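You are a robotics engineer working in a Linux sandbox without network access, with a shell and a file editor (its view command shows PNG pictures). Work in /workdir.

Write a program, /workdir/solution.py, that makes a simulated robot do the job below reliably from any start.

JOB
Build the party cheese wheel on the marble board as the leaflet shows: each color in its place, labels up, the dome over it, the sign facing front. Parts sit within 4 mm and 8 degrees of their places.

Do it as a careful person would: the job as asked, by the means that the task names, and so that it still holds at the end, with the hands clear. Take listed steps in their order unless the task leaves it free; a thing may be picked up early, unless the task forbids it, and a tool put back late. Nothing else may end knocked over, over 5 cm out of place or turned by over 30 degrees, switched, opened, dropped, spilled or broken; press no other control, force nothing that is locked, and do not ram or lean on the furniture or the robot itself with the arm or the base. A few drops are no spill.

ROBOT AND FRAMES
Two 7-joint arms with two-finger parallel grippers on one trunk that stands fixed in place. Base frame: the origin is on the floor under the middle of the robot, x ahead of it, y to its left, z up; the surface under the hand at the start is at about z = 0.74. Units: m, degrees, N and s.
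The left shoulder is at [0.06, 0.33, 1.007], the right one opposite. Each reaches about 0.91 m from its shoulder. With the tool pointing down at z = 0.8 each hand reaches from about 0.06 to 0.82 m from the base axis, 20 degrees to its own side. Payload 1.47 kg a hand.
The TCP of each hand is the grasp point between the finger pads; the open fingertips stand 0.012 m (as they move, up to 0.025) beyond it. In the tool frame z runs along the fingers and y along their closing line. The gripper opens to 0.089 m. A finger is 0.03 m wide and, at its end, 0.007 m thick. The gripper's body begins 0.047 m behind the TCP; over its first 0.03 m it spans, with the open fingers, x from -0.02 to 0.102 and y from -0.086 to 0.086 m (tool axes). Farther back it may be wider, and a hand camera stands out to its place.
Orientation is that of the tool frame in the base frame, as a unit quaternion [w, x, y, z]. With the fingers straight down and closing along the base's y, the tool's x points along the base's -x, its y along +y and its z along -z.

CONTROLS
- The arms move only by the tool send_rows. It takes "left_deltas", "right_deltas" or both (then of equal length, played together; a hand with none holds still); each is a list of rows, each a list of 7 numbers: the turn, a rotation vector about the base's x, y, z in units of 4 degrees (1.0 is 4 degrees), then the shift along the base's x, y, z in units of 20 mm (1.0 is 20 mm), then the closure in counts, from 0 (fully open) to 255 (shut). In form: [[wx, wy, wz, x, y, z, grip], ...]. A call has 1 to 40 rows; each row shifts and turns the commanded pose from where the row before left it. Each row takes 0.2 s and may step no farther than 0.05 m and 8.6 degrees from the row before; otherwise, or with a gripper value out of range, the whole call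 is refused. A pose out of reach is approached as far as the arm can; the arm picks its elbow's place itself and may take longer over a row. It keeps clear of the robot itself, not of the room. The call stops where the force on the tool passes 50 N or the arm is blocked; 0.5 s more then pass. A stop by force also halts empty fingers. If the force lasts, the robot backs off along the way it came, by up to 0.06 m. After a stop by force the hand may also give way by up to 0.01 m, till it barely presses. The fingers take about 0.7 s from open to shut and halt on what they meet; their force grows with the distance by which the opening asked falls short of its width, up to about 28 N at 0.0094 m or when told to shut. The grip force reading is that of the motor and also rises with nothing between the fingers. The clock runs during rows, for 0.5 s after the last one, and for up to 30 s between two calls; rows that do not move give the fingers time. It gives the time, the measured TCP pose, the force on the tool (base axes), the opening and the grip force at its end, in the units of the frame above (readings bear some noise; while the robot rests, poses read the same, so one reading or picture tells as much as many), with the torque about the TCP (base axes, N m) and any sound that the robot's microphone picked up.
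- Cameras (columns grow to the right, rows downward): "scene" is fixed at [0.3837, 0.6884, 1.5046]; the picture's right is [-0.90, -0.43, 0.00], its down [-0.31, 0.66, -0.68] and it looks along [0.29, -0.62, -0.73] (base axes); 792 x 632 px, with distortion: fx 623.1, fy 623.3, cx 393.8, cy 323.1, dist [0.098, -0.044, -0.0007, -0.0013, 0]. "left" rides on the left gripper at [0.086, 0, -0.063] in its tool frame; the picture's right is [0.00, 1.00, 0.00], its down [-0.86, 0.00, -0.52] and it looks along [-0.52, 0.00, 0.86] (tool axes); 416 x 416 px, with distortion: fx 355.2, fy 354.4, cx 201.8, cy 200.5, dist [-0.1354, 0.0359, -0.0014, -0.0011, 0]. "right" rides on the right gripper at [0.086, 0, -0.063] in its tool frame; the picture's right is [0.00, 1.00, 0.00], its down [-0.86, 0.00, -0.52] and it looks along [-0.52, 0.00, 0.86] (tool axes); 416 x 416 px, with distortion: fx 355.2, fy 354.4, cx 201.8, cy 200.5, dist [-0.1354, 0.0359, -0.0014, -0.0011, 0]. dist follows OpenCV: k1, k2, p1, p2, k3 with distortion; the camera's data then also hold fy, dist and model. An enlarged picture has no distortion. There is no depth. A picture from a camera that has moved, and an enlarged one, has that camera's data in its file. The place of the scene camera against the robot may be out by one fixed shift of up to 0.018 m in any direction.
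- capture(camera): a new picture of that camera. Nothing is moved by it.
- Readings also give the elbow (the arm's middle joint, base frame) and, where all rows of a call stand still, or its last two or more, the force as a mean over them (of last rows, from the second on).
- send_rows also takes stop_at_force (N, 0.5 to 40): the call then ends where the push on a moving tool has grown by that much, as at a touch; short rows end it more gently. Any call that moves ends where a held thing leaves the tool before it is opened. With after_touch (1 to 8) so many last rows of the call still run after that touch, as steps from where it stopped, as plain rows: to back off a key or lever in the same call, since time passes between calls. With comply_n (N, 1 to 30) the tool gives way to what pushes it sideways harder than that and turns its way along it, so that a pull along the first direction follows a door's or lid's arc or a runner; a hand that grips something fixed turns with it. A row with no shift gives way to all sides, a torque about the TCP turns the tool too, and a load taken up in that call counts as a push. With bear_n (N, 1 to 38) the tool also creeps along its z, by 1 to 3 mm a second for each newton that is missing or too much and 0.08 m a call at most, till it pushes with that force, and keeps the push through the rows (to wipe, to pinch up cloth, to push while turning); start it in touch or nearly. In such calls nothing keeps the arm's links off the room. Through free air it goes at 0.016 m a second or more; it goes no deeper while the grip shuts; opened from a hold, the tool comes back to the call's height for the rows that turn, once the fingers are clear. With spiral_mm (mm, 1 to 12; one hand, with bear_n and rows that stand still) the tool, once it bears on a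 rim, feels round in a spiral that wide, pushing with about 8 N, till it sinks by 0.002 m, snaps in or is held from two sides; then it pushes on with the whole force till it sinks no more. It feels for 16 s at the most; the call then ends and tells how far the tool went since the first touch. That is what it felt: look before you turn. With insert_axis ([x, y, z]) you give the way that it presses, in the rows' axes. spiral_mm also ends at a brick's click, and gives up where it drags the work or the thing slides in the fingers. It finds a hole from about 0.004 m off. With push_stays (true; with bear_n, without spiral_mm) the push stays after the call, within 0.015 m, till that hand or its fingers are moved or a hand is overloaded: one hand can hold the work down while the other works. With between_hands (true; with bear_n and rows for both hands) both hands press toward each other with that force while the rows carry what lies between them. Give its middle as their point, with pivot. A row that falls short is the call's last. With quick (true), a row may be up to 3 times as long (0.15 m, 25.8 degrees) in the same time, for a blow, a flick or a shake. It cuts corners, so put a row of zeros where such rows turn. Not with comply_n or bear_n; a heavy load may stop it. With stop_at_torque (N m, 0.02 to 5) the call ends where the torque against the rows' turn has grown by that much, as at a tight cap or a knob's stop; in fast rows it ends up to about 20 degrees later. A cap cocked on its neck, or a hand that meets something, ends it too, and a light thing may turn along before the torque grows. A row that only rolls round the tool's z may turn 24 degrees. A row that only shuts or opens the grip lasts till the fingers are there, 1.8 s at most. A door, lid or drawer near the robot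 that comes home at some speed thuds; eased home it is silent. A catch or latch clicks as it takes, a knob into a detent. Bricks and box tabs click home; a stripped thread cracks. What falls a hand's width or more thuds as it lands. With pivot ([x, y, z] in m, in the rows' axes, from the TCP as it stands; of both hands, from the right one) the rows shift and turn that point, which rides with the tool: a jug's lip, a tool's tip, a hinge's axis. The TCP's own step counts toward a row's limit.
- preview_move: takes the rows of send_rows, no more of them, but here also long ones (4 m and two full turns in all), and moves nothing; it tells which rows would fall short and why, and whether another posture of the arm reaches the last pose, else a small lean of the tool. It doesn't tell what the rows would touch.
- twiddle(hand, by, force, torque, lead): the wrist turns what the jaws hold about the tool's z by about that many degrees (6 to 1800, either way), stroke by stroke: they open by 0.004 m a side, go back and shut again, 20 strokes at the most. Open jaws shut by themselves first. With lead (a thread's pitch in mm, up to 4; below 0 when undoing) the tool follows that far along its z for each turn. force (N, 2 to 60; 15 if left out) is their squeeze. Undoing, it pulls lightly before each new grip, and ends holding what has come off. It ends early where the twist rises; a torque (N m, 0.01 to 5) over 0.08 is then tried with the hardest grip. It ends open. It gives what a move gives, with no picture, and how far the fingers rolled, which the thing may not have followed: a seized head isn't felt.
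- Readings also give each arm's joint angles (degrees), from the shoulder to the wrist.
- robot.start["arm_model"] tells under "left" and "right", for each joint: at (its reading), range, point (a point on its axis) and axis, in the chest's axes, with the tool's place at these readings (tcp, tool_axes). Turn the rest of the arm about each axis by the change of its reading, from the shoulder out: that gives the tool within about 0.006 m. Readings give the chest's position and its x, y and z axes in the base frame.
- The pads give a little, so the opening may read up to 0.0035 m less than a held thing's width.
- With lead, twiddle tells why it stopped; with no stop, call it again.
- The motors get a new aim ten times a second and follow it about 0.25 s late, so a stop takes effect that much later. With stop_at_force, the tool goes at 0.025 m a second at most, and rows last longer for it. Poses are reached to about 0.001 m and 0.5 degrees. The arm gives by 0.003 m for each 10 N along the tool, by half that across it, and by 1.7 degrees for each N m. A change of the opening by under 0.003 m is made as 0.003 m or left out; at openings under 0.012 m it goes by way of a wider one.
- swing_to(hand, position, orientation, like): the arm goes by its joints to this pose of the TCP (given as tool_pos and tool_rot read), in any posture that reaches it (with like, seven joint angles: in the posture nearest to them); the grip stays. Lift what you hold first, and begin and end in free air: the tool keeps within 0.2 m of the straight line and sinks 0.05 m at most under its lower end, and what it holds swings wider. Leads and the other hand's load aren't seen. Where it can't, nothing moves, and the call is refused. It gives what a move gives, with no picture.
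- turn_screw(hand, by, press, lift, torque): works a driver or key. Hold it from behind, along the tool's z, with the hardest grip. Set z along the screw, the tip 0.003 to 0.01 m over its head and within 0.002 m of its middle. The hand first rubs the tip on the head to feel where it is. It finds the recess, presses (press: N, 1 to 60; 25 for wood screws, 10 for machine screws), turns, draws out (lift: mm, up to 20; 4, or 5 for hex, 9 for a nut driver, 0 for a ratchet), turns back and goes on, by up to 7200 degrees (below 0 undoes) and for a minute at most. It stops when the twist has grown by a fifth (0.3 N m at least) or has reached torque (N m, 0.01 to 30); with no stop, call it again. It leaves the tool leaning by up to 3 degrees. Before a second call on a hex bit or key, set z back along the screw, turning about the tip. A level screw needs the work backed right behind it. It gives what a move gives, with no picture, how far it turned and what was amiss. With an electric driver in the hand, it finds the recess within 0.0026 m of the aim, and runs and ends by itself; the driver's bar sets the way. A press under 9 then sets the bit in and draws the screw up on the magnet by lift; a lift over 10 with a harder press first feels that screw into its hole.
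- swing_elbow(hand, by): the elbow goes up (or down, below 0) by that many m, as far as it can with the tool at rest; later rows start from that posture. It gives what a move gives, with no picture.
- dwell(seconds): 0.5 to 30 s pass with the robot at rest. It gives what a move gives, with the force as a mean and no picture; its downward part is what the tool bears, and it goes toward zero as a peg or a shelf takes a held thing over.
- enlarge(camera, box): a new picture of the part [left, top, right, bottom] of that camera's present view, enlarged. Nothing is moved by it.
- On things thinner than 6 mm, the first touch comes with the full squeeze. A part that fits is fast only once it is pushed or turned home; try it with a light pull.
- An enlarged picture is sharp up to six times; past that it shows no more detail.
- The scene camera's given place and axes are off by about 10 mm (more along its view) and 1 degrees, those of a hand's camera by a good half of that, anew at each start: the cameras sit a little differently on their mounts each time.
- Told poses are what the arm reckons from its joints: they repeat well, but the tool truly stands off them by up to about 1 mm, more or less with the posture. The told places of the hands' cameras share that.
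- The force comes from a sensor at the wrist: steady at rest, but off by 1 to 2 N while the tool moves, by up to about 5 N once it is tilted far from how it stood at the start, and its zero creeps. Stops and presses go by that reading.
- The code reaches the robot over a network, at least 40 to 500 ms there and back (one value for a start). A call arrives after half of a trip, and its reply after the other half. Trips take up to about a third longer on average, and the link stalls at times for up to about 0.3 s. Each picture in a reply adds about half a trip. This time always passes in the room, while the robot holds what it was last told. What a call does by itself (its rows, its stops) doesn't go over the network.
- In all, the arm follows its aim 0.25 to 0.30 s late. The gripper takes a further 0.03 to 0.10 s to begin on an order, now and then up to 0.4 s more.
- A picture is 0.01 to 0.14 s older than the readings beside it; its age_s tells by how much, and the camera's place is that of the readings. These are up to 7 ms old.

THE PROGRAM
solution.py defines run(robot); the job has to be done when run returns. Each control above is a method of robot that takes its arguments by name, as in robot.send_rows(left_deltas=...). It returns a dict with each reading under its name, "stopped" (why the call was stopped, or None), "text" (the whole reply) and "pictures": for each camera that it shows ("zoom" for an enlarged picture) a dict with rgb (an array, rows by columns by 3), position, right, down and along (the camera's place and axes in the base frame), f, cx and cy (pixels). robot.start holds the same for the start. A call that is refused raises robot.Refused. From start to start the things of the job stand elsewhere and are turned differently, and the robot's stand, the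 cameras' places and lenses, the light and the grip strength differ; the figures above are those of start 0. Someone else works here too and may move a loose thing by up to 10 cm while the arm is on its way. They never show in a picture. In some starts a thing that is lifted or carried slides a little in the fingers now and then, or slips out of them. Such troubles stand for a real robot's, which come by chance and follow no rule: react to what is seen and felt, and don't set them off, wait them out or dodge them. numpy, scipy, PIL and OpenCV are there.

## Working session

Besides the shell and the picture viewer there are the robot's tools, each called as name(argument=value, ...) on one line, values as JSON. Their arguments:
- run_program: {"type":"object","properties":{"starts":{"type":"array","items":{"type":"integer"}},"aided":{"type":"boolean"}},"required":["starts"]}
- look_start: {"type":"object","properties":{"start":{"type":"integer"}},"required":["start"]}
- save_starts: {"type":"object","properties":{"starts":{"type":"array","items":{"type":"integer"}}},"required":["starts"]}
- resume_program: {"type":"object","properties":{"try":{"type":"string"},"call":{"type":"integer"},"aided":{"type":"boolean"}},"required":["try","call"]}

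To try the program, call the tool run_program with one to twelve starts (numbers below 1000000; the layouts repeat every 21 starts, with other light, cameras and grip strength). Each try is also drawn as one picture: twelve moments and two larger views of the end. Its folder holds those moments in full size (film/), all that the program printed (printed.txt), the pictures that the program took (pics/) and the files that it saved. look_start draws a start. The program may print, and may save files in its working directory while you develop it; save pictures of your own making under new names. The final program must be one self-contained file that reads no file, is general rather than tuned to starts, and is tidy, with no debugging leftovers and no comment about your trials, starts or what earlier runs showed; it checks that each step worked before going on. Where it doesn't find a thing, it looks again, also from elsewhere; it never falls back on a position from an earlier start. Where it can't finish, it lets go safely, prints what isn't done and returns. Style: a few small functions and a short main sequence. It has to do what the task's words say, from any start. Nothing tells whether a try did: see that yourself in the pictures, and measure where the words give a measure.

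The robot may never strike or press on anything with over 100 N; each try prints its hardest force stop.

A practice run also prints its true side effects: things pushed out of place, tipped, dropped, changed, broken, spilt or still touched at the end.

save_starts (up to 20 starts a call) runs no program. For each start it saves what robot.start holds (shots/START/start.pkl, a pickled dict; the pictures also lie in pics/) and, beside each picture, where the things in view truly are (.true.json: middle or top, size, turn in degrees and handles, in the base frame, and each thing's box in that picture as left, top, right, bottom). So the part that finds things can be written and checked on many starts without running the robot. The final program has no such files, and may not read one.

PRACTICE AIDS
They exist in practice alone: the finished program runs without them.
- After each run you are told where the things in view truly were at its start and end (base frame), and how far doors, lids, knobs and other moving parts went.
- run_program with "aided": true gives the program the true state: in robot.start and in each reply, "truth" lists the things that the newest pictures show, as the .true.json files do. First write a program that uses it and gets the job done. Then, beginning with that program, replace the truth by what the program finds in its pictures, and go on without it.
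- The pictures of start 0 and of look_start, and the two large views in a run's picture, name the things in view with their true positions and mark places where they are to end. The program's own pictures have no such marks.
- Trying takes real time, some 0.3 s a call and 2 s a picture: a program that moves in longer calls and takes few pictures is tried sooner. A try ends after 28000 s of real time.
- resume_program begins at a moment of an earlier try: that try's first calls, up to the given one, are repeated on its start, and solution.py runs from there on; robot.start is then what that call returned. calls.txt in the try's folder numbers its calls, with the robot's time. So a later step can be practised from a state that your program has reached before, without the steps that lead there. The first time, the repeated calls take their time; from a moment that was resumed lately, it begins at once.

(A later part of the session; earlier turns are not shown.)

```bash
cd /workdir && cat src/3_arm.py src/4_bench.py src/5_survey.py
```

```text
# ---------------------------------------------------------------- arms

DOWN = frame(turn=(0, 180, 0))
CAMERA = frame((0.0862, 0, -0.0632), (0, -31.1, 0)) @ level(yaw=90)
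SHOULDER = {"left": np.array([0.06, 0.33, 1.007]), "right": np.array([0.06, -0.33, 1.007])}
UPPER_ARM, FOREARM, WRIST_OFFSET, TOOL_LENGTH = 0.2977, 0.3512, 0.076, 0.247
REACH = 0.638
OPEN = 0.089
HOME_POSTURE = (-15, -5, 0, 115, 0, 75, -15)


def fingertip(opening):
    """How far the fingertips stand beyond the TCP."""
    return np.interp(opening, [0, 0.03, 0.051, 0.061, OPEN], [0.0246, 0.025, 0.0228, 0.0207, 0.012])


class Gripper:
    """The hand at one opening: the shape that its camera sees, and points with the room they need."""
    made = {}

    def __init__(self, opening):
        half, tip = opening / 2, fingertip(opening)
        pad = np.vstack([box([-0.015, 0.015], [half, half + 0.007], [tip - 0.04, tip - 0.003]),
                         box([-0.012, 0.012], [half, half + 0.007], [tip])])
        back = box([-0.011, 0.011], [half + 0.002, half + 0.0135], [tip - 0.048, tip - 0.01])
        link = np.vstack([box([-0.016, 0.016], [half, half + 0.02], [tip - 0.04]), box([-0.016, 0.016], [0.01], [-0.06]),
                          box([-0.012, 0.012], [0.052 + 0.77 * half], [-0.053 - 0.35 * half])])
        fingers = [solid * [1, side, 1] for solid in (pad, back, link) for side in (1, -1)]
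        body = [box([-0.024, 0.024], [-0.052, 0.052], [-0.15, -0.05]), box([0.066, 0.106], [-0.016, 0.016], [-0.11, -0.062]),
                box([-0.056, -0.024], [-0.02, 0.02], [-0.128, -0.088]), box([-0.04, 0.04], [-0.04, 0.04], [-0.29, -0.15])]
        self.shape = Shape(fingers, unseen=body, pitch=0.02)
        parts = [(fingers[:4], 0.004, 0.0), (fingers[4:], 0.012, 0.003), (body, 0.012, 0.01)]
        points = [sample_edges([e for solid in solids for e in hull_edges(solid)], pitch)[0] for solids, pitch, _ in parts]
        self.points = np.vstack(points)
        self.room = np.repeat([room for _, _, room in parts], [len(p) for p in points])

    @classmethod
    def at(cls, opening):
        key = int(round(1000 * min(max(opening, 0), OPEN)))
        if key not in cls.made:
            cls.made[key] = cls(key / 1000)
        return cls.made[key]


def wrist(hand, poses):
    """Where tool poses put the wrist, from the shoulder, and how far they twist the last joint."""
    x, z = poses[..., :3, 0], poses[..., :3, 2]
    flange = poses[..., :3, 3] - TOOL_LENGTH * z - SHOULDER[hand]
    out = unit(flange - (flange * z).sum(-1, keepdims=True) * z)
    return flange - WRIST_OFFSET * out, np.degrees(np.arctan2((np.cross(out, x) * z).sum(-1), (out * x).sum(-1)))


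def wrist_bend(hand, poses):
    """With the elbow high: how far the fingers bend down from the forearm, and how far sideways."""
    place, fingers = wrist(hand, poses)[0], poses[..., :3, 2]
    stretch, outward = norm(place, axis=-1), unit(place * [1, 1, 0])
    forearm = np.arccos(place[..., 2] / stretch) + np.arccos(((FOREARM ** 2 + stretch ** 2 - UPPER_ARM ** 2) / (2 * FOREARM * stretch)).clip(-1, 1))
    bend = np.arctan2((fingers * outward).sum(-1), fingers[..., 2]) % (2 * np.pi) - forearm
    return np.degrees(bend) - 12.7, np.degrees(np.arcsin(np.cross(outward, fingers)[..., 2].clip(-1, 1)))


def strain(hand, poses):
    """How awkward tool poses are for an arm; infinite where it should not go."""
    (place, twist), (bend, skew) = wrist(hand, poses), wrist_bend(hand, poses)
    stretch, across = norm(place, axis=-1), norm(place[..., :2], axis=-1)
    able = (stretch < REACH) & (across > 0.15) & (place[..., 0] > 0.03) & (np.abs(twist) < 160) & (poses[..., 2, 2] < -0.4) & (bend > -20)
    excess = [(stretch - 0.57) / 0.05, (np.abs(twist) - 120) / 30, (0.25 - across) / 0.08, (15 - bend) / 30, (np.abs(skew) - 20) / 30]
    return np.where(able, (np.clip(excess, 0, None) ** 2).sum(0), np.inf)


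def backed_off(poses, distance):
    """Tool poses drawn back as straight upward as the fingers' closing line allows."""
    closing, result = poses[..., :3, 1], poses.copy()
    result[..., :3, 3] += distance * unit(UP - closing * closing[..., 2:])
    return result


def drawn_in(hand, pose):
    """The pose, shifted level by as little as brings it comfortably into reach."""
    for _ in range(40):
        place, _ = wrist(hand, pose)
        sign = int(norm(place[:2]) < 0.14) - int(norm(place) > REACH)
        if not sign:
            break
        pose = moved(pose, 0.005 * sign * unit(place * [1, 1, 0]))
    return pose


def line(hand, start, end):
    """Poses on the way from start to end, turning the way round that the wrist allows."""
    yaw = wrap(heading(end) - heading(start))
    tilt = turn_between(start, level(yaw=-yaw) @ end)
    ways = []
    for spin in (yaw, yaw - np.copysign(360, yaw)):
        count = int(max(gap(start, end)[0] / 0.015, np.hypot(spin, 1.5 * norm(tilt)) / 7) + 0.999)
        way = [level(*(start[:3, 3] + t * (end - start)[:3, 3]), spin * t) @ frame(turn=tilt * t) @ moved(start, -start[:3, 3])
               for t in np.linspace(0, 1, count + 1)]
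        if np.abs(np.diff(wrist(hand, np.array(way))[1])).max(initial=0) < 180:
            return way[1:]
        ways.append(way[1:])
    return ways[0]


class Arm:
    """One arm, its gripper and its camera. The grip is the tool's pose in the load's frame; the source is where the load stood."""

    def __init__(self, robot, hand):
        self.robot, self.hand, self.state = robot, hand, robot.start
        self.closure = 0.0
        self.load = self.grip = self.width = self.source = None
        self.mount = np.eye(4)
        self.model = {key: np.array(value) for key, value in robot.start["arm_model"][hand].items()}
        self.home = level(0.42, 1.4 * SHOULDER[hand][1], 1.06, 180) @ DOWN

    @property
    def pose(self):
        w, x, y, z = self.state[self.hand + "_tool_rot"]
        return frame(self.state[self.hand + "_tool_pos"], Rotation.from_quat([x, y, z, w]).as_rotvec(degrees=True))

    @property
    def opening(self):
        return self.state[self.hand + "_width"]

    @property
    def holds(self):
        return self.load is not None and self.opening > self.width - 0.006

    @property
    def flipped(self):
        _, _, upper_arm, _, forearm, bend, _ = self.state[self.hand + "_joint angles"]
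        return abs(upper_arm) > 75 or abs(forearm) > 130 or bend < -25

    def linkage(self, joints):
        """The tool's pose at these joint angles, and how a degree of each joint shifts and turns it."""
        pose, lines = level(*self.state["chest position"]), []
        for point, axis, angle in zip(self.model["point"], self.model["axis"], joints - self.model["at"]):
            lines.append((apply(pose, point), pose[:3, :3] @ axis))
            pose = pose @ frame(point, axis * angle) @ level(*-point)
        tool = pose @ frame(self.model["tcp"], Rotation.from_matrix(self.model["tool_axes"].T).as_rotvec(degrees=True))
        points, axes = np.swapaxes(lines, 0, 1)
        return tool, np.hstack([np.radians(np.cross(axes, tool[:3, 3] - points)), axes]).T

    def postures(self, poses, joints=None):
        """Joint angles that pass smoothly through the poses, eased toward a high elbow and away from the limits."""
        exact, steady, eased = np.repeat([1e5, 300], 3), np.array([1, 1, 1, 1, 0.5, 0.5, 0.1]), np.array([0, 0, 0.45, 0, 0.4, 0, 0])
        joints = np.array(self.state[self.hand + "_joint angles"] if joints is None else joints, float)
        for count, pose in enumerate(poses):
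            last, ease = joints, eased * (count > 0)
            for _ in range(4):
                tool, slopes = self.linkage(joints)
                excess = joints - joints.clip(*(self.model["range"] + [10, -10]).T)
                rows = np.vstack([slopes * exact[:, None], np.diag(steady), np.diag(ease), np.diag(3.0 * (excess != 0))])
                wanted = np.r_[np.r_[(pose - tool)[:3, 3], turn_between(tool, pose)] * exact, (last - joints) * steady, -joints * ease, -3 * excess]
                step = np.linalg.lstsq(rows, wanted, rcond=None)[0]
                joints = joints + step / max(1, norm(step) / 20)
            yield joints

    def send(self, steps, **options):
        """Play steps of (turn, shift); tell whether they ran to their end."""
        rows = [[*map(float, np.r_[turn] / 4), *map(float, np.r_[shift] / 0.02), self.closure] for turn, shift in steps]
        self.state = self.robot.send_rows(**{self.hand + "_deltas": rows}, **options)
        return not self.state["stopped"]

    def rest(self, rows=2, **options):
        return self.send([(np.zeros(3), np.zeros(3))] * rows, **options)

    def set_opening(self, opening):
        self.closure = float(np.clip(255 * (1 - opening / OPEN), 0, 255))
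        self.rest(1)

    def shift_to(self, pose, step=0.012, **options):
        """A short, straight move; tell whether it ran to its end."""
        start = self.pose
        distance, angle = gap(start, pose)
        count = min(int(max(distance / step, angle / 6)) + 1, 38)
        piece = turn_between(start, pose) / count, (pose - start)[:3, 3] / count
        return self.send([piece] * count + [(np.zeros(3), np.zeros(3))] * 2, **options)

    def aim(self, pose, point):
        """Shift to a pose, and then finely, till a point that rides on the tool is where that pose puts it."""
        arrived = self.shift_to(pose)
        for _ in range(2):
            error = apply(pose, point) - apply(self.pose, point)
            if arrived and norm(error[:2]) > 0.0004:
                arrived = self.shift_to(moved(self.pose, 0.6 * error))
        if not arrived or gap(self.pose, pose)[0] > 0.004:
            raise Trouble("the hand did not get there")

    def feel_to(self, pose):
        """A slow move that ends at a touch; tell whether there was none."""
        return self.shift_to(pose, 0.005, stop_at_force=5)

    def lower(self, depth):
        return self.feel_to(moved(self.pose, -depth * UP))

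    def rise(self, height):
        if not self.shift_to(moved(self.pose, height * UP)):
            raise Trouble("the hand was stopped as it rose")

    def swing(self, pose, posture):
        """Go to a pose by the joints, or straight where that is refused."""
        x, y, z, w = Rotation.from_matrix(pose[:3, :3]).as_quat().tolist()
        try:
            self.state = self.robot.swing_to(hand=self.hand, position=pose[:3, 3].tolist(), orientation=[w, x, y, z], like=posture.tolist())
        except self.robot.Refused:
            self.shift_to(pose, 0.03)
        if self.state["stopped"]:
            raise Trouble("the arm was stopped on its way")

    def unfold(self):
        """Swing, high above the table, into the posture that all later ones grow from."""
        self.rise(max(0.0, 1.02 - self.pose[2, 3]))
        self.swing(self.home, list(self.postures([self.home] * 8, HOME_POSTURE))[-1])

    def picture(self, target=None, radius=0.0):
        """What the camera sees, enlarged to the given radius round a target if there is one."""
        left = top = 0.0
        side = 416.0
        if target is not None:
            local = apply(inv(self.pose @ CAMERA @ self.mount), target)
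            lens = self.robot.start["pictures"][self.hand]
            ray, depth = local[:2] / max(local[2], 0.03), max(local[2], 0.03)
            middle = lens["f"] * ray / (1 - lens["dist"][0] * ray @ ray) + [lens["cx"], lens["cy"]]
            side = np.clip(2 * lens["f"] * radius / depth, 70, 416)
            left, top = np.clip(middle - side / 2, 0, 416 - side)
        reply = self.robot.enlarge(camera=self.hand, box=[int(v) for v in (left, top, left + side, top + side)])
        return View(reply["pictures"]["zoom"], self.pose @ CAMERA, self.mount, [(Gripper.at(self.opening).shape, self.pose)])


def viewpoints(hand, target, distance, slants=range(0, 60, 8), bearing=0, rolls=range(-180, 180, 15)):
    """Tool poses in reach whose camera faces the target: slant by slant, and the easiest roll first."""
    x, y = (target - SHOULDER[hand])[:2]
    for slant in slants:
        aim = level(*target, np.degrees(np.arctan2(y, x)) + bearing) @ frame(turn=(0, -slant, 0))
        poses = np.array([aim @ level(yaw=180 + roll) @ DOWN @ level(z=-distance, yaw=90) @ inv(CAMERA) for roll in rolls])
        costs = strain(hand, poses)
        yield from (poses[k] for k in np.argsort(costs + poses[:, 2, 2]) if costs[k] < 2)


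# ---------------------------------------------------------------- the table and the ways over it

@dataclass(eq=False)
class Thing:
    name: str
    shape: Shape
    pose: np.ndarray
    tints: list = field(default_factory=list)
    checked: bool = False

    @property
    def middle(self):
        return apply(self.pose, self.shape.middle)

    @property
    def upright(self):
        return self.pose[2, 2] > 0.95


class Bench:
    """The arms, the things that are known to be on the table, and the tool poses at which something went wrong."""

    def __init__(self, robot):
        self.arms = [Arm(robot, "left"), Arm(robot, "right")]
        self.things = []
        self.last_seen = {}
        self.mishaps = []

    def get(self, name):
        return next((thing for thing in self.things if thing.name == name), None)

    def forget(self, *things):
        self.last_seen.update({thing.name: thing.middle for thing in things if thing})
        self.things = [thing for thing in self.things if thing not in things]

    def nearest_arm(self, point):
        return self.arms[int(point[1] < 0)]

    def screened(self, view, but=None):
        """The view, with all known things but one as blocks to its sight."""
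        view.screens[1:] = [(thing.shape, thing.pose) for thing in self.things if thing is not but]
        return view

    def distance(self, points, but=None):
        """How far the points are from all things but one; below zero inside of any."""
        return np.min([thing.shape.distance(thing.pose, points) for thing in self.things if thing is not but], axis=0)

    def clearance(self, tool, opening, load=None, grip=None):
        """The room round the hand at a tool pose, leaving out the load; with a grip, also round the load."""
        hand = Gripper.at(opening)
        points, room = apply(tool, hand.points), hand.room
        if grip is not None:
            points = np.vstack([points, apply(tool @ inv(grip), load.shape.skin)])
            room = np.r_[room, np.zeros(len(load.shape.skin))]
        gaps = [(points[:, 2] - TABLE - room).min()]
        for thing in self.things:
            if thing is not load and norm(points - thing.middle, axis=1).min() < thing.shape.span + 0.05:
                gaps.append((thing.shape.distance(thing.pose, points) - room).min())
                gaps.append(hand.shape.distance(tool, apply(thing.pose, thing.shape.skin)).min())
        return min(gaps)

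    def is_clear(self, arm, tool):
        return self.clearance(tool, arm.opening, arm.load, arm.grip) > 0.012
< truncated lines 305-476 >
...isfit(values):
        mount, place, slips = frame(values[:3], values[3:6]), level(*values[6:8], TABLE, values[8]), values[9:].reshape(-1, 6)
        pairs = [(apply(inv(told @ frame(slip[:3] * 0.0004, slip[3:] * 0.05) @ mount) @ place, marks), seen)
                 for (told, seen), slip in zip(sightings, slips)]
        angles = np.array([a[:, :2] / a[:, 2:] - b[:, :2] / b[:, 2:] for a, b in pairs])
        return np.r_[angles.ravel() / 0.002, values[:3] / 0.008, values[3:6] / 0.5, values[9:]]

    if len(sightings) < 4:
        return False
    guess = np.r_[np.zeros(6), board.pose[:2, 3], heading(board.pose), np.zeros(6 * len(sightings))]
    result = least_squares(misfit, guess, x_scale="jac")
    note("mount", arm.hand, len(sightings), result.x[:9], result.fun.std(), result.x[9:].std())
    if result.fun.std() > 0.8:
        return False
    arm.mount, board.pose = frame(result.x[:3], result.x[3:6]), level(*result.x[6:8], TABLE, result.x[8])
    return True


def get_ready(bench):
    """Find the board and the leaflet, and calibrate both cameras."""
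    for arm in bench.arms:
        arm.unfold()
    bench.things.append(Thing("board", BOARD, find_board(bench, bench.arms[1]), checked=True))
    for arm in bench.arms[::-1]:
        if not calibrate(bench, arm):
            bench.get("board").pose = find_board(bench, arm)
            if not calibrate(bench, arm):
                raise GiveUp(f"the {arm.hand} camera could not be calibrated")
    find_leaflet(bench, bench.arms[0])


def note_tint(view, wedge):
    """Keep the colour of a wedge's top, in linear light and against the white of its label."""
    top = box(np.linspace(-0.02, 0.003, 10), np.linspace(-1, 1, 9), [0.044])
    top[:, 1] *= 0.0157 + 0.41 * top[:, 0]
    top, label = colours(view, wedge.pose, top), colours(view, wedge.pose, LABEL)
    if len(top) > 50 and len(label) > 60 and unit(view.eye - wedge.middle) @ wedge.pose[:3, 2] > 0.4:
        wedge.tints.append((top[np.argsort(top.sum(1))[6:22]].mean(0) / label[np.argsort(-label.sum(1))[:25]].mean(0)) ** 2.2)


def name_wedges(bench):
    """Give the free names to the unchecked wedges whose colours suit them best. Shade darkens a colour, sheen adds white."""
    wedges = [thing for thing in bench.things if thing.shape is WEDGE and not thing.checked]
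    names = [name for name in CHEESES if not any(thing.checked and thing.name == name for thing in bench.things)]
    shades = np.linspace(0.3, 1.2, 19)[:, None]
    misfits = np.full((len(wedges), len(names)), 0.1)
    for misfit, wedge in zip(misfits, wedges):
        wedge.name = "wedge"
        if wedge.tints and names:
            excess = np.array(wedge.tints)[:, None, None] - shades[..., None] * [CHEESES[name][1] for name in names]
            sheen = excess.mean(3).clip(0)
            misfit[:] = (norm(excess - sheen[..., None], axis=3) + 0.12 * sheen + 0.05 * np.abs(np.log(shades))).min(1).mean(0)
    for row, column in zip(*linear_sum_assignment(misfits)):
        if misfits[row, column] < misfits[row].min() + 0.07:
            wedges[row].name = names[column]


def turn_wedge(view, wedge):
    """A wedge has the same outline either way up; its top is the side with the thin dark strokes of writing."""
    sight = unit(view.eye - wedge.middle) @ wedge.pose[:3, 2]
    poses = [wedge.pose, turned_over(WEDGE, wedge.pose, 0)][::1 if sight > 0 else -1]
    label = apply(poses[0], WRITING)
    if abs(sight) > 0.25 and view.sees(label).mean() > 0.87:
        shades = view.at(view.rgb, view.project(label)).min(1).reshape(18, 57)
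        ink = cv2.morphologyEx(shades, cv2.MORPH_BLACKHAT, np.ones((1, 9))).mean() / view.rgb.mean()
        note("label", sight, float(ink))
        wedge.pose = poses[int(ink < 0.02 + 0.025 * abs(sight))]


def turn_sign(view, sign):
    """Make the sign's x point away from its written side. The blank line in the writing lies above the middle."""
    sight = unit(view.eye - sign.middle) @ sign.pose[:3, 0]
    face = apply(sign.pose, box([0.0015 * np.sign(sight)], np.linspace(-0.028, 0.028, 40), np.linspace(0.017, 0.041, 13)))
    if abs(sight) > 0.2 and view.sees(face).mean() > 0.95:
        red = view.at(view.rgb, view.project(face))[:, 0].reshape(40, 13)
        ink = (red < 0.75 * np.percentile(red, 85, axis=0)).mean(0)
        note("ink", sight, ink)
        if (ink.mean() > 0.05) != (sight < 0):
            sign.pose = turned_over(SIGN, sign.pose, 2)
        if ink[-3:].mean() > ink[:3].mean() + 0.1:
            sign.pose = turned_over(SIGN, sign.pose, 0)


def turn_lying_jar(view, jar):
    """The lid is lighter than the foot."""
    lid, foot = (colours(view, jar.pose, np.vstack([toward(view, jar.pose) * 0.022 + z * UP for z in zs])) for zs in
                 (np.linspace(0.055, 0.06, 10), np.linspace(0.004, 0.009, 10)))
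    note("lid", lid.mean(0), foot.mean(0))
    if not jar.upright and len(lid) and len(foot) and np.ptp(np.median(foot, axis=0)) > np.ptp(np.median(lid, axis=0)):
        jar.pose = turned_over(JAR, jar.pose, 0)


def toward(view, pose):
    """The direction to the camera, in a thing's own x and y."""
    return unit(apply(inv(pose), view.eye) * [1, 1, 0])


def turn_the_right_way(view, thing):
    """Choose, among the poses that give a thing the same outline, the one that its colours show."""
    if thing.shape is WEDGE:
        turn_wedge(view, thing)
        note_tint(view, thing)
    elif thing.shape is SIGN:
        turn_sign(view, thing)
    elif thing.shape is JAR and not thing.upright:
        turn_lying_jar(view, thing)


def turn_jar_by_its_label(views, jar):
    """Make the upright jar's x point to the middle of its label, which is lighter than its lid, if its side is in sight."""
    angles, outward = np.arange(-180, 180, 2), arc(1, 0, steps=180)[:-1]
    lid = min(np.median(colours(view, jar.pose, arc(0.012, 0.064))[:, 1]) for view in views)
    votes = np.zeros(len(angles))
    for view in views:
        middle = fit([view], JAR, jar.pose, ON_TABLE)[:3, 3]
        band = middle + 0.0222 * outward + np.linspace(0.029, 0.043, 8)[:, None, None] * UP
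        facing = (unit((view.eye - band[0]) * [1, 1, 0]) * outward).sum(1)
        shade = np.percentile(view.at(view.rgb, view.project(band))[..., 1], 80, axis=0)
        votes += (facing - 0.3).clip(0) * view.sees(band[0]) * view.sees(band[-1]) * (shade / lid - 1.15).clip(-0.3, 0.3)
    match = np.clip(JAR_LABEL / 2 - np.abs(wrap(angles[:, None] - angles)), -4, 4) @ np.tanh(votes / 0.03)
    if np.mean(votes != 0) > 0.3:
        jar.pose = level(*jar.pose[:3, 3], angles[match.argmax()])
    note("jar label", len(views), np.mean(votes != 0), jar.pose)


def inspect(bench, thing, hints=()):
    """Look at a thing from several sides, to see just how it lies. The hints are further poses to try."""
    shape = thing.shape
    views = [bench.screened(view, thing) for view in bench.look_round(thing.middle, shape.radius + 0.02)]
    guesses = [thing.pose, *hints]
    if not thing.upright:
        guesses += [sight_resting(view, shape, rest, thing.middle)[1] for view in views[:2] for rest in RESTS[shape]]
    (score, pose), (tilted_score, tilted) = (best_of(views, shape, [fit(views, shape, guess, slack) for guess in guesses])
                                             for slack in (ON_TABLE, ANY_WAY))
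    note("inspect", thing, len(views), score, tilted_score, pose, tilted)
    if max(score, tilted_score) < 0.52:
        lose(bench, thing)
    thing.pose = tilted if tilted_score > score + 0.05 else pose
    for view in views:
        turn_the_right_way(view, thing)
    if shape is JAR and thing.upright:
        turn_jar_by_its_label(views, thing)


def lacking(bench):
    names = {thing.name for thing in bench.things}
    return [name for name in PARTS if name not in names]


def is_known(bench, view, pixel):
    """Whether the pixel shows the fingers or a known thing."""
    point = view.ground(pixel[None], TABLE + 0.001)
    fingers, tool = view.screens[0]
    bodies = [(fingers.opaque, tool)] + [(thing.shape.bulk, thing.pose) for thing in bench.things]
    return any(hidden(apply(inv(pose), point), apply(inv(pose), view.eye), solids, 0.004)[0] for solids, pose in bodies)


def sight_resting(view, shape, rest, point):
    """The score and pose of a shape that rests in a given way, in line with a point."""
    middle = view.ground(view.project(point)[None], apply(rest, shape.middle)[2])[0]
    poses = spun(shape, rest, middle, 1 if shape in (JAR, DOME) and abs(rest[2, 2]) > 0.9 else 24)
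    return search(view, shape, poses, min(0.012 + 0.4 * shape.radius, 0.045), on_table=True)


def identify(view, point, fallen):
    """The shape that best explains what a picture shows in line with a point: score, pose and shape."""
    ways = [(shape, rest) for shape, rests in RESTS.items() for rest in (rests if fallen else rests[:shape is not SIGN])]
    return max(((*sight_resting(view, shape, rest, point), shape) for shape, rest in ways), key=lambda found: found[0])


def take_in(bench, views, shape, pose):
    """Add a thing that has been found, unless it is a part that is known to be elsewhere."""
    name = {WEDGE: "wedge", BLOCK: "block"}.get(shape) or next(name for name in PARTS if PARTS[name] is shape)
    if name in PARTS and bench.get(name):
        return
    thing = Thing(name, shape, pose)
    bench.forget(bench.get("block") if shape is BLOCK else None)
    bench.things.append(thing)
    for view in views:
        turn_the_right_way(view, thing)
    name_wedges(bench)


def look_in_holder(bench, name, pose):
    """Add a part if it is seen at a pose in which something would hold it."""
    shape, middle = PARTS[name], apply(pose, PARTS[name].middle)
    arm = bench.nearest_arm(middle)
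    if bench.face(arm, middle, 0.25, slants=(32, 24, 40, 16, 48)):
        view = bench.screened(arm.picture(middle, shape.radius + 0.02))
        score, pose = refit(view, shape, pose, SEATED)
        note("in holder", name, score, pose)
        if score > 0.62:
            take_in(bench, [view], shape, pose)


def scan(bench, x, y, fallen=True):
    """Look down on a place, and closer at whatever is new there: at things that stand, or also at fallen ones."""
    arm = bench.nearest_arm((x, y))
    view = bench.overlook(arm, x, y)
    for pixel, thickness in itertools.islice(blobs(view), 80):
        if thickness > 0.008 and (np.abs(pixel - view.size / 2) < 0.45 * view.size).all() and not is_known(bench, view, pixel):
            point = view.ground(pixel[None], TABLE + 0.03)[0]
            score, pose, shape = identify(view, point, fallen)
            if score > 0.4:
                close = bench.screened(arm.picture(apply(pose, shape.middle), max(0.09, shape.radius + 0.025)))
                score, pose, shape = identify(close, apply(pose, shape.middle), fallen)
                note("identified", point, thickness, score, shape, pose)
                if score > 0.6:
                    take_in(bench, [close], shape, pose)
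    for thing in bench.things:
        if thing.shape is WEDGE and not thing.checked and rate(bench.screened(view, thing), WEDGE, thing.pose)[0] > 0.5:
            note_tint(view, thing)
    name_wedges(bench)
    block = bench.get("block")
    if block and not bench.get("sign") and norm(block.middle[:2] - [x, y]) < 0.25:
        look_in_holder(bench, "sign", block.pose @ SIGN_IN_BLOCK)


def survey(bench):
    """Look over the whole table, and from further places for what is still lacking."""
    for count, (x, y) in enumerate(LOOKOUTS):
        if count < 6 or lacking(bench):
            scan(bench, x, y + bench.get("board").pose[1, 3], fallen=False)


def rummage(bench, shape, x, y):
    """Add a thing of this shape if it lies near a place, any way up and on whatever is there."""
    arm, point, radius = bench.nearest_arm((x, y)), np.array([x, y, TABLE + 0.035]), 0.08 + shape.radius
    bench.overlook(arm, x, y)
    views = [bench.screened(view) for view in (arm.picture(point, radius), *bench.look_round(point, radius))]
    pixels = box(*[np.linspace(0.06, 0.94, 48)] * 2, [0])[:, :2] * views[0].size
    dark = views[0].at(views[0].rgb, pixels).max(1) < 0.9 * views[0].rgb.mean()
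    spots = views[0].ground(pixels[dark] if shape is POST else pixels, point[2])
    spots = spots[bench.distance(spots, bench.get("board")) > 0]
    poses = sight_any_way(views, shape, spots) if len(spots) and len(views) > 2 else []
    poses = [pose for pose in poses if bench.distance(apply(pose, shape.middle[None]))[0] > -0.003]
    score, pose = best_of(views, shape, poses) if poses else (0, None)
    note("rummage", shape, len(views), len(spots), len(poses), score, pose)
    if score > 0.55:
        take_in(bench, views, shape, pose)


def look_for(bench, name):
    """Look for a lost part, beginning where it was last seen, and make sure of it from several sides."""
    board, seat = bench.get("board"), seats(bench, name)[0]
    near = bench.last_seen.get(name, board.middle)[:2]
    places = sorted(((x, y + board.pose[1, 3]) for x, y in LOOKOUTS), key=lambda place: norm(place - near))
    looks = [(look_in_holder, name, seat)] if norm(near - seat[:2, 3]) < 0.03 else []
    looks += [(scan, *near), (rummage, PARTS[name], *near), *((scan, *place) for place in places[:6])]
    looks += [(rummage, PARTS[name], *board.middle[:2]), *((scan, *place) for place in places[6:])]
    for look, *where in looks:
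        with contextlib.suppress(Trouble):
            look(bench, *where)
            if bench.get(name):
                return inspect(bench, bench.get(name))
    raise GiveUp(f"the {name} was not found")


def lose(bench, thing):
    block = bench.get("block")
    bench.forget(thing, block if block and thing.shape is SIGN and norm(block.middle - thing.middle) < 0.05 else None)
    raise Trouble("it is no longer where it was")


def refit(view, shape, pose, slack):
    """The score and pose of a shape that is known to be near a pose. An upright sign may lean in its slot."""
    if shape is SIGN and pose[2, 2] > 0.95:
        return search(view, SIGN, [pose @ frame(turn=(0, lean, 0)) for lean in (0, -3, 3)], 0.006, IN_SLOT, axes=pose)
    middle = apply(pose, shape.middle)
    score, found = search(view, shape, [level(*middle, yaw) @ moved(pose, -middle) for yaw in (0, -12, 12)], 0.012, slack)
    round_thing = shape in (JAR, DOME) and pose[2, 2] > 0.95
    return score, found @ level(yaw=round_thing * (heading(pose) - heading(found)))


def locate(bench, arm, thing, slack=ON_TABLE, margin=-1.0):
    """Measure a thing anew from where the hand is, and return the picture. It has moved if that fits better by the margin."""
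    view = bench.screened(arm.picture(thing.middle, thing.shape.radius + 0.02), thing)
    score, pose = refit(view, thing.shape, thing.pose, slack)
    note("locate", thing, score, pose)
    if score < 0.45:
        lose(bench, thing)
    if score > rate(view, thing.shape, thing.pose)[0] + margin:
        thing.pose = pose
    return view
```

```bash
cd /workdir && cat src/6_plan.py; echo ------------; cat dev/build.sh; ls dev
```

```text
# ---------------------------------------------------------------- choosing a grip

SPARE = 0.012
HOVER = 0.055


def pinches(shape, headings, width, heights, axes=np.eye(4), asides=(0,), leans=range(-180, 180, 15), cost=0.0):
    """Grips on a line of contact that runs up the given axes: the tool's pose in the shape's frame, the width and a cost."""
    tip, hand = fingertip(width), Gripper.at(width + SPARE).shape
    contact = apply(axes, box([0], [0], np.linspace(*heights, 40)))
    anchors = np.linspace(heights[0] + 0.004, heights[1] - 0.004, round(np.ptp(heights) / 0.008) + 1)
    for lean, z, aside in itertools.product(leans, anchors, asides):
        tilted = DOWN @ frame(turn=(0, lean, 0)) @ level(aside, 0, 0.006 - tip)
        poses = [axes @ level(0, 0, z, yaw) @ tilted for yaw in headings]
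        x, _, along = apply(inv(poses[0]), contact).T
        covered = np.ptp(heights) * ((np.abs(x) < 0.0135) & (along < tip - 0.001) & (along > tip - 0.035)).mean()
        if covered > 0.007 and hand.distance(poses[0], shape.skin).min() > 0.003:
            yield from ((pose, width, cost + 0.6 * max(0.02 / covered - 1, 0) + 0.2 * (aside / 0.009) ** 2) for pose in poses)


@functools.cache
def grips_for(shape):
    """The grips on a shape. Those off its middle keep the fingertips off the table when it lies on its side."""
    asides, slants = (0, -0.0045, 0.0045, -0.009, 0.009), [lean for lean in range(-150, 151, 15) if abs(lean) >= 30]
    if shape is WEDGE:
        grips = [*pinches(WEDGE, (90, -90), 0.052, (0.002, 0.042), asides=asides),
                 *pinches(WEDGE, (0, 180), 0.044, (-0.008, 0.016), frame((0, 0, 0.022), (0, 90, 0)) @ level(yaw=90), cost=1.0)]
        for side in (1, -1):
            grips += pinches(WEDGE, (22.5 * side, 180 + 22.5 * side), 0.053, (0.002, 0.042), level(0.0105, -0.0043 * side),
                             leans=range(-45, 46, 15), cost=1.5)
            grips += pinches(WEDGE, (90, -90), 0.052, (0.01, 0.034), level(y=0.004 * side), asides[-2:], slants, cost=3.0)
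    elif shape is JAR:
        grips = pinches(JAR, range(0, 360, 15), 0.044, (0.002, 0.0625))
    elif shape is DOME:
        grips = pinches(DOME, range(0, 360, 15), 0.03, (0.092, 0.107), leans=range(-30, 46, 15))
    elif shape is POST:
        grips = [*pinches(POST, (0, 180), 0.032, (0.1, 0.1155)), *pinches(POST, (90, -90), 0.012, (0.085, 0.1155), cost=1.0)]
        for side in (1, -1):
            grips += pinches(POST, (0, 180), 0.032, (0.1, 0.1155), level(0.002 * side), asides, slants, cost=2.0)
    else:
        grips = [*pinches(SIGN, (0, 180), 0.07, (0, 0.058)), *pinches(SIGN, (90, -90), 0.003, (0, 0.058), cost=2.0)]
        for side in (1, -1):
            grips += pinches(SIGN, (0, 180), 0.07, (0.014, 0.044), level(0.006 * side), (0, -0.009, 0.009), slants, cost=3.0)
    return tuple(np.array(column) for column in zip(*grips))


def reach_costs(bench, shape, pose):
    """What each grip on a shape at this pose costs each arm, heeding the table but no other thing."""
    grips, widths, costs = grips_for(shape)
    tools = pose @ grips
    lowest = tools[:, 2, 3].copy()
    for width in np.unique(widths):
        lowest[widths == width] += (tools[widths == width, 2, :3] @ Gripper.at(width).shape.corners.T).min(1)
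    lean = np.degrees(np.arcsin(tools[:, 2, 0].clip(-1, 1)))
    costs = np.where((lowest > TABLE + 0.0005) & (lean > -50), costs / 2 + ((lean - 15) / 40) ** 2, np.inf)
    for mishap in bench.mishaps:
        costs += 3 * (norm(tools[:, :3, 3] - mishap[:3, 3], axis=1) < 0.015) * (np.einsum("nij,ij->n", tools[:, :3, :3], mishap[:3, :3]) > 2.95)
    return np.concatenate([costs + np.maximum(strain(arm.hand, tools), strain(arm.hand, backed_off(tools, HOVER)))
                           for arm in bench.arms])


def hand_room(bench, thing, tool, width):
    """The least room round the hand as it grips or lets go of a thing at a tool pose, and as it comes or leaves."""
    room = np.inf
    for height, opening in ((0, width), (0, width + SPARE), (0.02, width + SPARE), (HOVER, width + SPARE)):
        if room > 0.0006:
            room = min(room, bench.clearance(backed_off(tool, height), opening, thing))
    return room


def early_release(bench, thing, tool, width):
    """How far above a tool pose the fingers have to stop, so as not to touch the neighbours."""
    if hand_room(bench, thing, moved(tool, 0.007 * UP), width) <= 0.0006:
        return np.inf
    return next(height for height in np.linspace(0, 0.007, 8) if hand_room(bench, thing, moved(tool, height * UP), width) > 0.0006)


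def crowding(bench, thing, tool, width, seating=False):
    """The cost of other things being near to the hand at a tool pose. A wedge may be left to slide the last bit into its pocket."""
    room = hand_room(bench, thing, tool, width)
    if room > 0.0006:
        return max(0.0, 1 - room / 0.008) ** 2
    return 1 + (early_release(bench, thing, tool, width) / 0.004) ** 2 if seating and thing.shape is WEDGE else np.inf


def free_spots(bench, thing):
    """Places on the table with room to put a thing down: near to it, between the arms and before each."""
    spots = box(np.arange(0.4, 0.75, 0.02), np.arange(-0.4, 0.41, 0.02), [TABLE + 0.02])
    room = np.minimum(bench.distance(spots, thing), bench.distance(spots - 0.015 * UP, thing))
    worth = np.minimum(room - thing.shape.radius, 0.04) * 6
    return [spots[np.argmax(worth - norm(spots[:, :2] - near, axis=1))] for near in (thing.middle[:2], (0.45, 0), (0.5, 0.22), (0.5, -0.22))]


def stopovers(bench, thing, rests):
    return [pose for spot in free_spots(bench, thing) for rest in rests for pose in spun(thing.shape, rest, spot, 12)]


def cheapest(costs, goals):
    """The cheapest chain of moves from pose 0 to one of the goals, as (from, to, column), and its cost."""
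    ahead = np.where(np.isin(np.arange(len(costs)), goals), 0.0, np.inf)
    moves = {}
    for _ in range(3 if len(costs) > len(goals) + 1 else 1):
        arrivals = costs + ahead[:, None]
        totals = costs + arrivals.min(0) + 4
        for start in np.flatnonzero(totals.min(1) < ahead):
            column = totals[start].argmin()
            ahead[start], moves[start] = totals[start, column], (start, arrivals[:, column].argmin(), column)
    chain = [moves[0]] if 0 in moves else []
    while chain and chain[-1][1] in moves:
        chain.append(moves[chain[-1][1]])
    return chain, ahead[0]


def plan(bench, thing, goals):
    """The first move toward one of the goals, by way of the table if need be: arm, grip, width and where to."""
    grips, widths, _ = grips_for(thing.shape)
    stops = stopovers(bench, thing, RESTS[thing.shape][:1 if thing.upright else 3])
    for poses, limit in (([thing.pose, *goals], 10), ([thing.pose, *goals, *stops], np.inf)):
        costs, checked = np.array([reach_costs(bench, thing.shape, pose) for pose in poses]), set()
        while True:
            chain, total = cheapest(costs, range(1, len(goals) + 1))
            if not total < limit:
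                break
            unchecked = {(at, column % len(grips)) for *ends, column in chain for at in ends} - checked
            if not unchecked:
                arm, index = divmod(chain[0][2], len(grips))
                note("plan", thing, bench.arms[arm].hand, len(chain), total, len(checked), widths[index], thing.pose @ grips[index], poses[chain[0][1]])
                return bench.arms[arm], grips[index], widths[index], poses[chain[0][1]]
            for at, index in unchecked:
                costs[at, index::len(grips)] += crowding(bench, thing, poses[at] @ grips[index], widths[index], 0 < at <= len(goals))
            checked |= unchecked
    raise NoGrip("no grip takes it there")
------------
#!/bin/bash
# usage: build.sh [extra files]; "final" builds without harness
cd /workdir
if [ "$1" = final ]; then cat src/[0-9]*.py | grep -v '^ *note(' > solution.py; else cat src/[0-9]*.py dev/notes.py "$@" dev/harness.py > solution.py; fi
cat src/[0-9]*.py dev/notes.py > dev/sol.py
python3 -c "import ast;ast.parse(open('solution.py').read())"
ba.py
ba2.py
ba_mounts.pkl
ba_mounts2.pkl
ba_runs.txt
base.py
build.sh
cal1.py
cal2.py
cal3.npy
cal3b.npy
collect.py
dims.py
e1.py
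e2.py
e3.py
e4.py
e_a.py
e_b.py
e_c.py
e_d.py
e_e.py
e_f.py
ed.py
geo.py
harness.py
inj1.py
inj2.py
inj3.py
inject.py
labs.pkl
logs.py
m1.png
m2.png
m3.png
mont.py
notes.py
o1.py
o2.py
o3.py
o4.py
o5.py
o6.py
o7.py
o8.py
o9.py
ortho0.py
par.sh
sol.py
src_013
src_015
src_017
t_cal.py
t_cal2.py
t_check.py
t_fall.py
t_fk.py
t_hand.py
t_hand2.py
t_hand3.py
t_ident.py
t_lab.py
t_lab2.py
t_last.py
t_plan.py
t_q.py
t_rind.py
t_rum.py
t_rum2.py
t_show.py
t_sign.py
t_sim.py
t_st.py
t_survey.py
t_tint.py
t_tint2.py
t_tint3.py
t_tint4.py
t_tmp.py
tints.pkl
v1.py
v2.py
```

```bash
cd /workdir && cat src/7_handling.py
```

```text
# ---------------------------------------------------------------- handling

# How far below a part's width the fingers are told to close.
SQUEEZE = 0.014
# How deep each part goes into its seat, and where to feel for the seat when the part stands on its rim.
SINK = {WEDGE: 0.012, JAR: 0.008, DOME: 0.012, POST: 0.022, SIGN: 0.012}
NUDGES = 0.0007 * np.array([(0, 0, 0), (0, 0, 0), (1, 0, 0), (-1, 0, 0), (0, 1, 0), (0, -1, 0)])


def check_identity(bench, view, thing):
    """Make sure, from near by, that a thing is what it was taken for and lies the way round that it seemed to."""
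    name, pose = thing.name, thing.pose
    turn_the_right_way(view, thing)
    name_wedges(bench)
    if thing.name != name or gap(thing.pose, pose)[1] > 90:
        raise Trouble("it looks different from near by")
    thing.checked = True


def close_on(bench, arm, thing, grip, width):
    """Bring the open fingers round a thing, look again, and grip it."""
    arm.feel_to(thing.pose @ grip)
    if gap(arm.pose, thing.pose @ grip)[0] > 0.003:
        raise Trouble("the fingers met something")
    locate(bench, arm, thing)
    tool = moved(thing.pose @ grip, UP * max(0, (arm.pose - thing.pose @ grip)[2, 3]))
    if gap(arm.pose, tool)[0] > 0.005:
        raise Trouble("it is not between the fingers")
    arm.aim(tool, apply(inv(grip), thing.shape.middle))
    arm.set_opening(width - SQUEEZE)
    note("gripped", thing, arm.opening, width)
    if not -0.004 < arm.opening - width < 0.003:
        raise Trouble("the grip did not take")
    arm.load, arm.grip, arm.width, arm.source = thing, inv(thing.pose) @ tool, arm.opening, thing.pose


def pick(bench, arm, thing, grip, width):
    """Look at a thing from above it, grip and lift it, and see how it hangs."""
    arm.set_opening(width + SPARE)
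    bench.go(arm, backed_off(thing.pose @ grip, HOVER))
    check_identity(bench, locate(bench, arm, thing), thing)
    above = backed_off(thing.pose @ grip, HOVER)
    try:
        arm.shift_to(above)
        close_on(bench, arm, thing, grip, width)
    except Trouble:
        bench.mishaps.append(thing.pose @ grip)
        arm.set_opening(width + SPARE)
        arm.shift_to(above)
        bench.forget(thing)
        raise
    arm.rise(0.03)
    measure_load(bench, arm)


def measure_load(bench, arm):
    """Measure how the load sits in the fingers, and return the picture. The larger a slide, the clearer it has to show."""
    thing, tool = arm.load, arm.pose
    expected, pads = tool @ inv(arm.grip), tool @ level(z=0.015)
    view = bench.screened(arm.picture(apply(expected, thing.shape.middle * 0.5), 0.035 + thing.shape.radius), thing)
    slides = [moved(pads @ frame(turn=(0, angle, 0)) @ inv(pads) @ expected, -drop * UP) for angle in range(-24, 25, 8) for drop in (0, 0.005, 0.01)]
    fits = [fit([view], thing.shape, pose, IN_HAND, 0.003, tool) for pose in slides]
    choices = [expected, *fits]
    sizes = np.array([len(view.outline(thing.shape, pose)[0]) + 1 for pose in choices])
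    scores = np.array([rate(view, thing.shape, pose)[0] for pose in choices]) * np.minimum(sizes / sizes[0], 1)
    doubts = np.array([0] + [0.01 + 10 * distance + 0.003 * angle for distance, angle in (gap(expected, pose) for pose in fits)])
    best = np.argmax(scores - doubts)
    note("in hand", thing, scores[0], scores.max(), scores[best], (inv(tool) @ choices[best] - inv(arm.grip))[:3, 3] * 1000, turn_between(inv(arm.grip), inv(tool) @ choices[best]))
    if scores[best] < 0.4 or not arm.holds:
        raise Trouble("it is not seen in the fingers")
    thing.pose, arm.grip = choices[best], inv(choices[best]) @ tool
    return view


def measure_base(bench, view, base):
    slack = (0.003, 0.003, 0.0002, 1, 1, 2) if base.shape is POST else (0.003, 0.003, 0.0002, 0.01, 0.01, 1)
    score, pose = search(bench.screened(view, base), base.shape, [base.pose], 0.004, slack)
    note("base", base, score, pose)
    if score < 0.35:
        base.checked = False
        bench.forget(base if base.shape is POST else None)
        raise Trouble(f"the {base.name} is not where it was")
    base.pose = pose if base.shape is POST else level(*pose[:2, 3], TABLE, heading(pose))


def support(bench, thing, pose):
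    """What a thing at this pose stands in, if not on the table."""
    under = pose[None, :3, 3] - 0.005 * UP
    return next((other for other in bench.things if other is not thing and other.shape.distance(other.pose, under)[0] < 0), None)


def clear_above(bench, arm, goal):
    """The lowest tool pose that holds the load clear above a goal."""
    poses = [moved(goal @ arm.grip, height * UP) for height in np.arange(0.02, 0.2, 0.005)]
    return next((pose for pose in poses if bench.is_clear(arm, pose)), poses[-1])


def lower_into(arm, goal, sink, early):
    """Lower the load till it touches, or to where it has to be let go early; tell whether it is in."""
    def height():
        return (arm.pose @ inv(arm.grip) - goal)[2, 3]

    foot = inv(arm.grip)[:3, 3]
    arm.aim(moved(goal @ arm.grip, height() * UP), foot)
    if arm.lower(height() - sink - 0.004):
        arm.aim(moved(goal @ arm.grip, (sink + 0.004) * UP), foot)
        arm.lower(height() - (early or -0.004))
    if not arm.holds:
        raise Trouble("it slipped from the fingers")
    note("lowered", arm.load, height() * 1000, early, np.array(arm.state[arm.hand + "_contact_force"]))
    return height() < max(0.006, early + 0.0015)


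def let_go(arm, pose):
    thing, arm.load, arm.grip = arm.load, None, None
    thing.pose = pose
    arm.set_opening(arm.width + SPARE)
    arm.shift_to(backed_off(arm.pose, HOVER))


def put(bench, arm, goal):
    """Carry the load over its goal, look, and set it down; try again while it stands on a rim."""
    thing = arm.load
    base = support(bench, thing, goal)
    pocket = bool(base) and thing.shape is WEDGE
    # The dark post is seen better beside its dark socket than over it.
    aside = goal[:3, 1] * np.sign(goal[1, 1]) * (0.036 if arm.hand == "left" else -0.036) * (bool(base) and thing.shape is POST)
    for nudge in NUDGES:
        bench.go(arm, moved(clear_above(bench, arm, goal), aside))
        view = measure_load(bench, arm)
        if base:
            offset = inv(base.pose) @ goal
            measure_base(bench, view, base)
            goal = base.pose @ offset
        early = min(early_release(bench, thing, goal @ arm.grip, arm.width), 0.007) * pocket
        if hand_room(bench, thing, moved(goal @ arm.grip, early * UP), arm.width) < -0.0012 or strain(arm.hand, goal @ arm.grip) == np.inf:
            raise Trouble("it has slid too far in the fingers")
        if lower_into(arm, moved(goal, goal[:3, :3] @ nudge), SINK[thing.shape] * bool(base), early):
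            let_go(arm, goal)
            locate(bench, arm, thing, SEATED if pocket else ON_TABLE)
            return
        arm.rise(0.015)
    bench.mishaps.append(goal @ arm.grip)
    raise Trouble("it does not go in")


def free_hands(bench):
    """After trouble: put back what is still held, and forget where the load is."""
    for arm in bench.arms:
        thing = arm.load
        if thing:
            arm.rest(3)
            if arm.holds:
                bench.go(arm, clear_above(bench, arm, arm.source))
                arm.lower((arm.pose - arm.source @ arm.grip)[2, 3] + 0.01)
            let_go(arm, arm.pose @ inv(arm.grip))
            bench.forget(thing)


def carry(bench, thing, goals):
    arm, grip, width, goal = plan(bench, thing, goals)
    pick(bench, arm, thing, grip, width)
    put(bench, arm, goal)


def make_room(bench, thing):
    """Take the nearest loose part away from a thing that cannot be gripped."""
    skin, fixed = apply(thing.pose, thing.shape.skin), [thing, *seated(bench)]
    loose = {other: other.shape.distance(other.pose, skin).min() for other in bench.things
             if other.name in PARTS and other.shape is not SIGN and other not in fixed}
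    if min(loose.values(), default=1) > 0.07:
        bench.forget(thing)
        raise Trouble("there is no room to grip it")
    other = min(loose, key=loose.get)
    away = [pose for pose in stopovers(bench, other, RESTS[other.shape][:1]) if norm((pose - thing.pose)[:2, 3]) > 0.08 + other.shape.radius]
    carry(bench, other, away)


def next_places(bench, thing):
    """Where a part may go next. A wedge on its rind and a sign on its face are first set on an edge, to tip
    over from there; whatever else has fallen and has a label to be checked is first stood up on the table."""
    if thing.shape is WEDGE and thing.pose[2, 0] < -0.9:
        return stopovers(bench, thing, [lying(WEDGE, (0, side, 0)) for side in (1, -1)])
    if thing.shape is SIGN and thing.pose[2, 0] > 0.8:
        return stopovers(bench, thing, [lying(SIGN, (0.17, 0, end)) for end in (0.985, -0.985)])
    if thing.upright or thing.shape in (POST, SIGN):
        return seats(bench, thing.name)
    return stopovers(bench, thing, RESTS[thing.shape][:1])


def move_on(bench, thing):
    """Make one move toward a part's place, unless a closer look finds it there already."""
    near_seats = [seat for seat in seats(bench, thing.name) if np.all(np.less(gap(thing.pose, seat), (0.02, 30)))]
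    if thing.shape is JAR or not thing.upright or near_seats:
        inspect(bench, thing, near_seats)
    if thing.name not in PARTS or in_place(bench, thing.name):
        return
    try:
        carry(bench, thing, next_places(bench, thing))
    except NoGrip:
        make_room(bench, thing)
    if thing.shape is SIGN and in_place(bench, "sign"):
        inspect(bench, thing)


# ---------------------------------------------------------------- the job

def follow_board(bench):
    """Find the board anew, with the parts that sit on it."""
    board, riders = bench.get("board"), seated(bench)
    pose = find_board(bench, bench.arms[1])
    for thing in riders:
        thing.pose = pose @ inv(board.pose) @ thing.pose
    board.pose, board.checked = pose, True


def review(bench, names):
    """Look at these parts again, and forget any that is no longer seen where it was put."""
    board, arm = bench.get("board"), bench.nearest_arm(bench.get("board").middle)
    if bench.face(arm, board.middle + 0.04 * UP, 0.3, slants=range(8, 60, 8)):
        for thing in filter(None, map(bench.get, names)):
            with contextlib.suppress(Trouble):
                locate(bench, arm, thing, margin=0.15)


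def advance(bench, name):
    """Take a part one step toward its place, looking for it first if it is lost."""
    free_hands(bench)
    if not bench.get("board").checked:
        follow_board(bench)
    if not bench.get(name):
        look_for(bench, name)
    elif not in_place(bench, name):
        move_on(bench, bench.get(name))


def build(bench, names):
    """Place these parts in their order, starting over after any trouble, till a last look finds them all in place."""
    steps = collections.Counter()
    while undone := out_of_place(bench, names):
        name = undone[0]
        steps[name] += 1
        if steps[name] > 20:
            raise GiveUp(f"the {name} could not be placed")
        try:
            advance(bench, name)
            if not out_of_place(bench, names):
                review(bench, names)
        except Trouble as trouble:
            print(f"{name}: {trouble}")


def run(robot):
    bench = Bench(robot)
    try:
        get_ready(bench)
        survey(bench)
        build(bench, [*CHEESES, "jar"])
        build(bench, ["dome", "post", "sign"])
    except (Trouble, GiveUp) as trouble:
        print(f"Stopped: {trouble}.")
    with contextlib.suppress(Trouble):
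        free_hands(bench)
    for arm in bench.arms:
        with contextlib.suppress(Trouble):
            bench.park(arm)
    undone = out_of_place(bench, PARTS)
    print("Not in place: " + ", ".join(undone) if undone else "The party wheel is built.")
```

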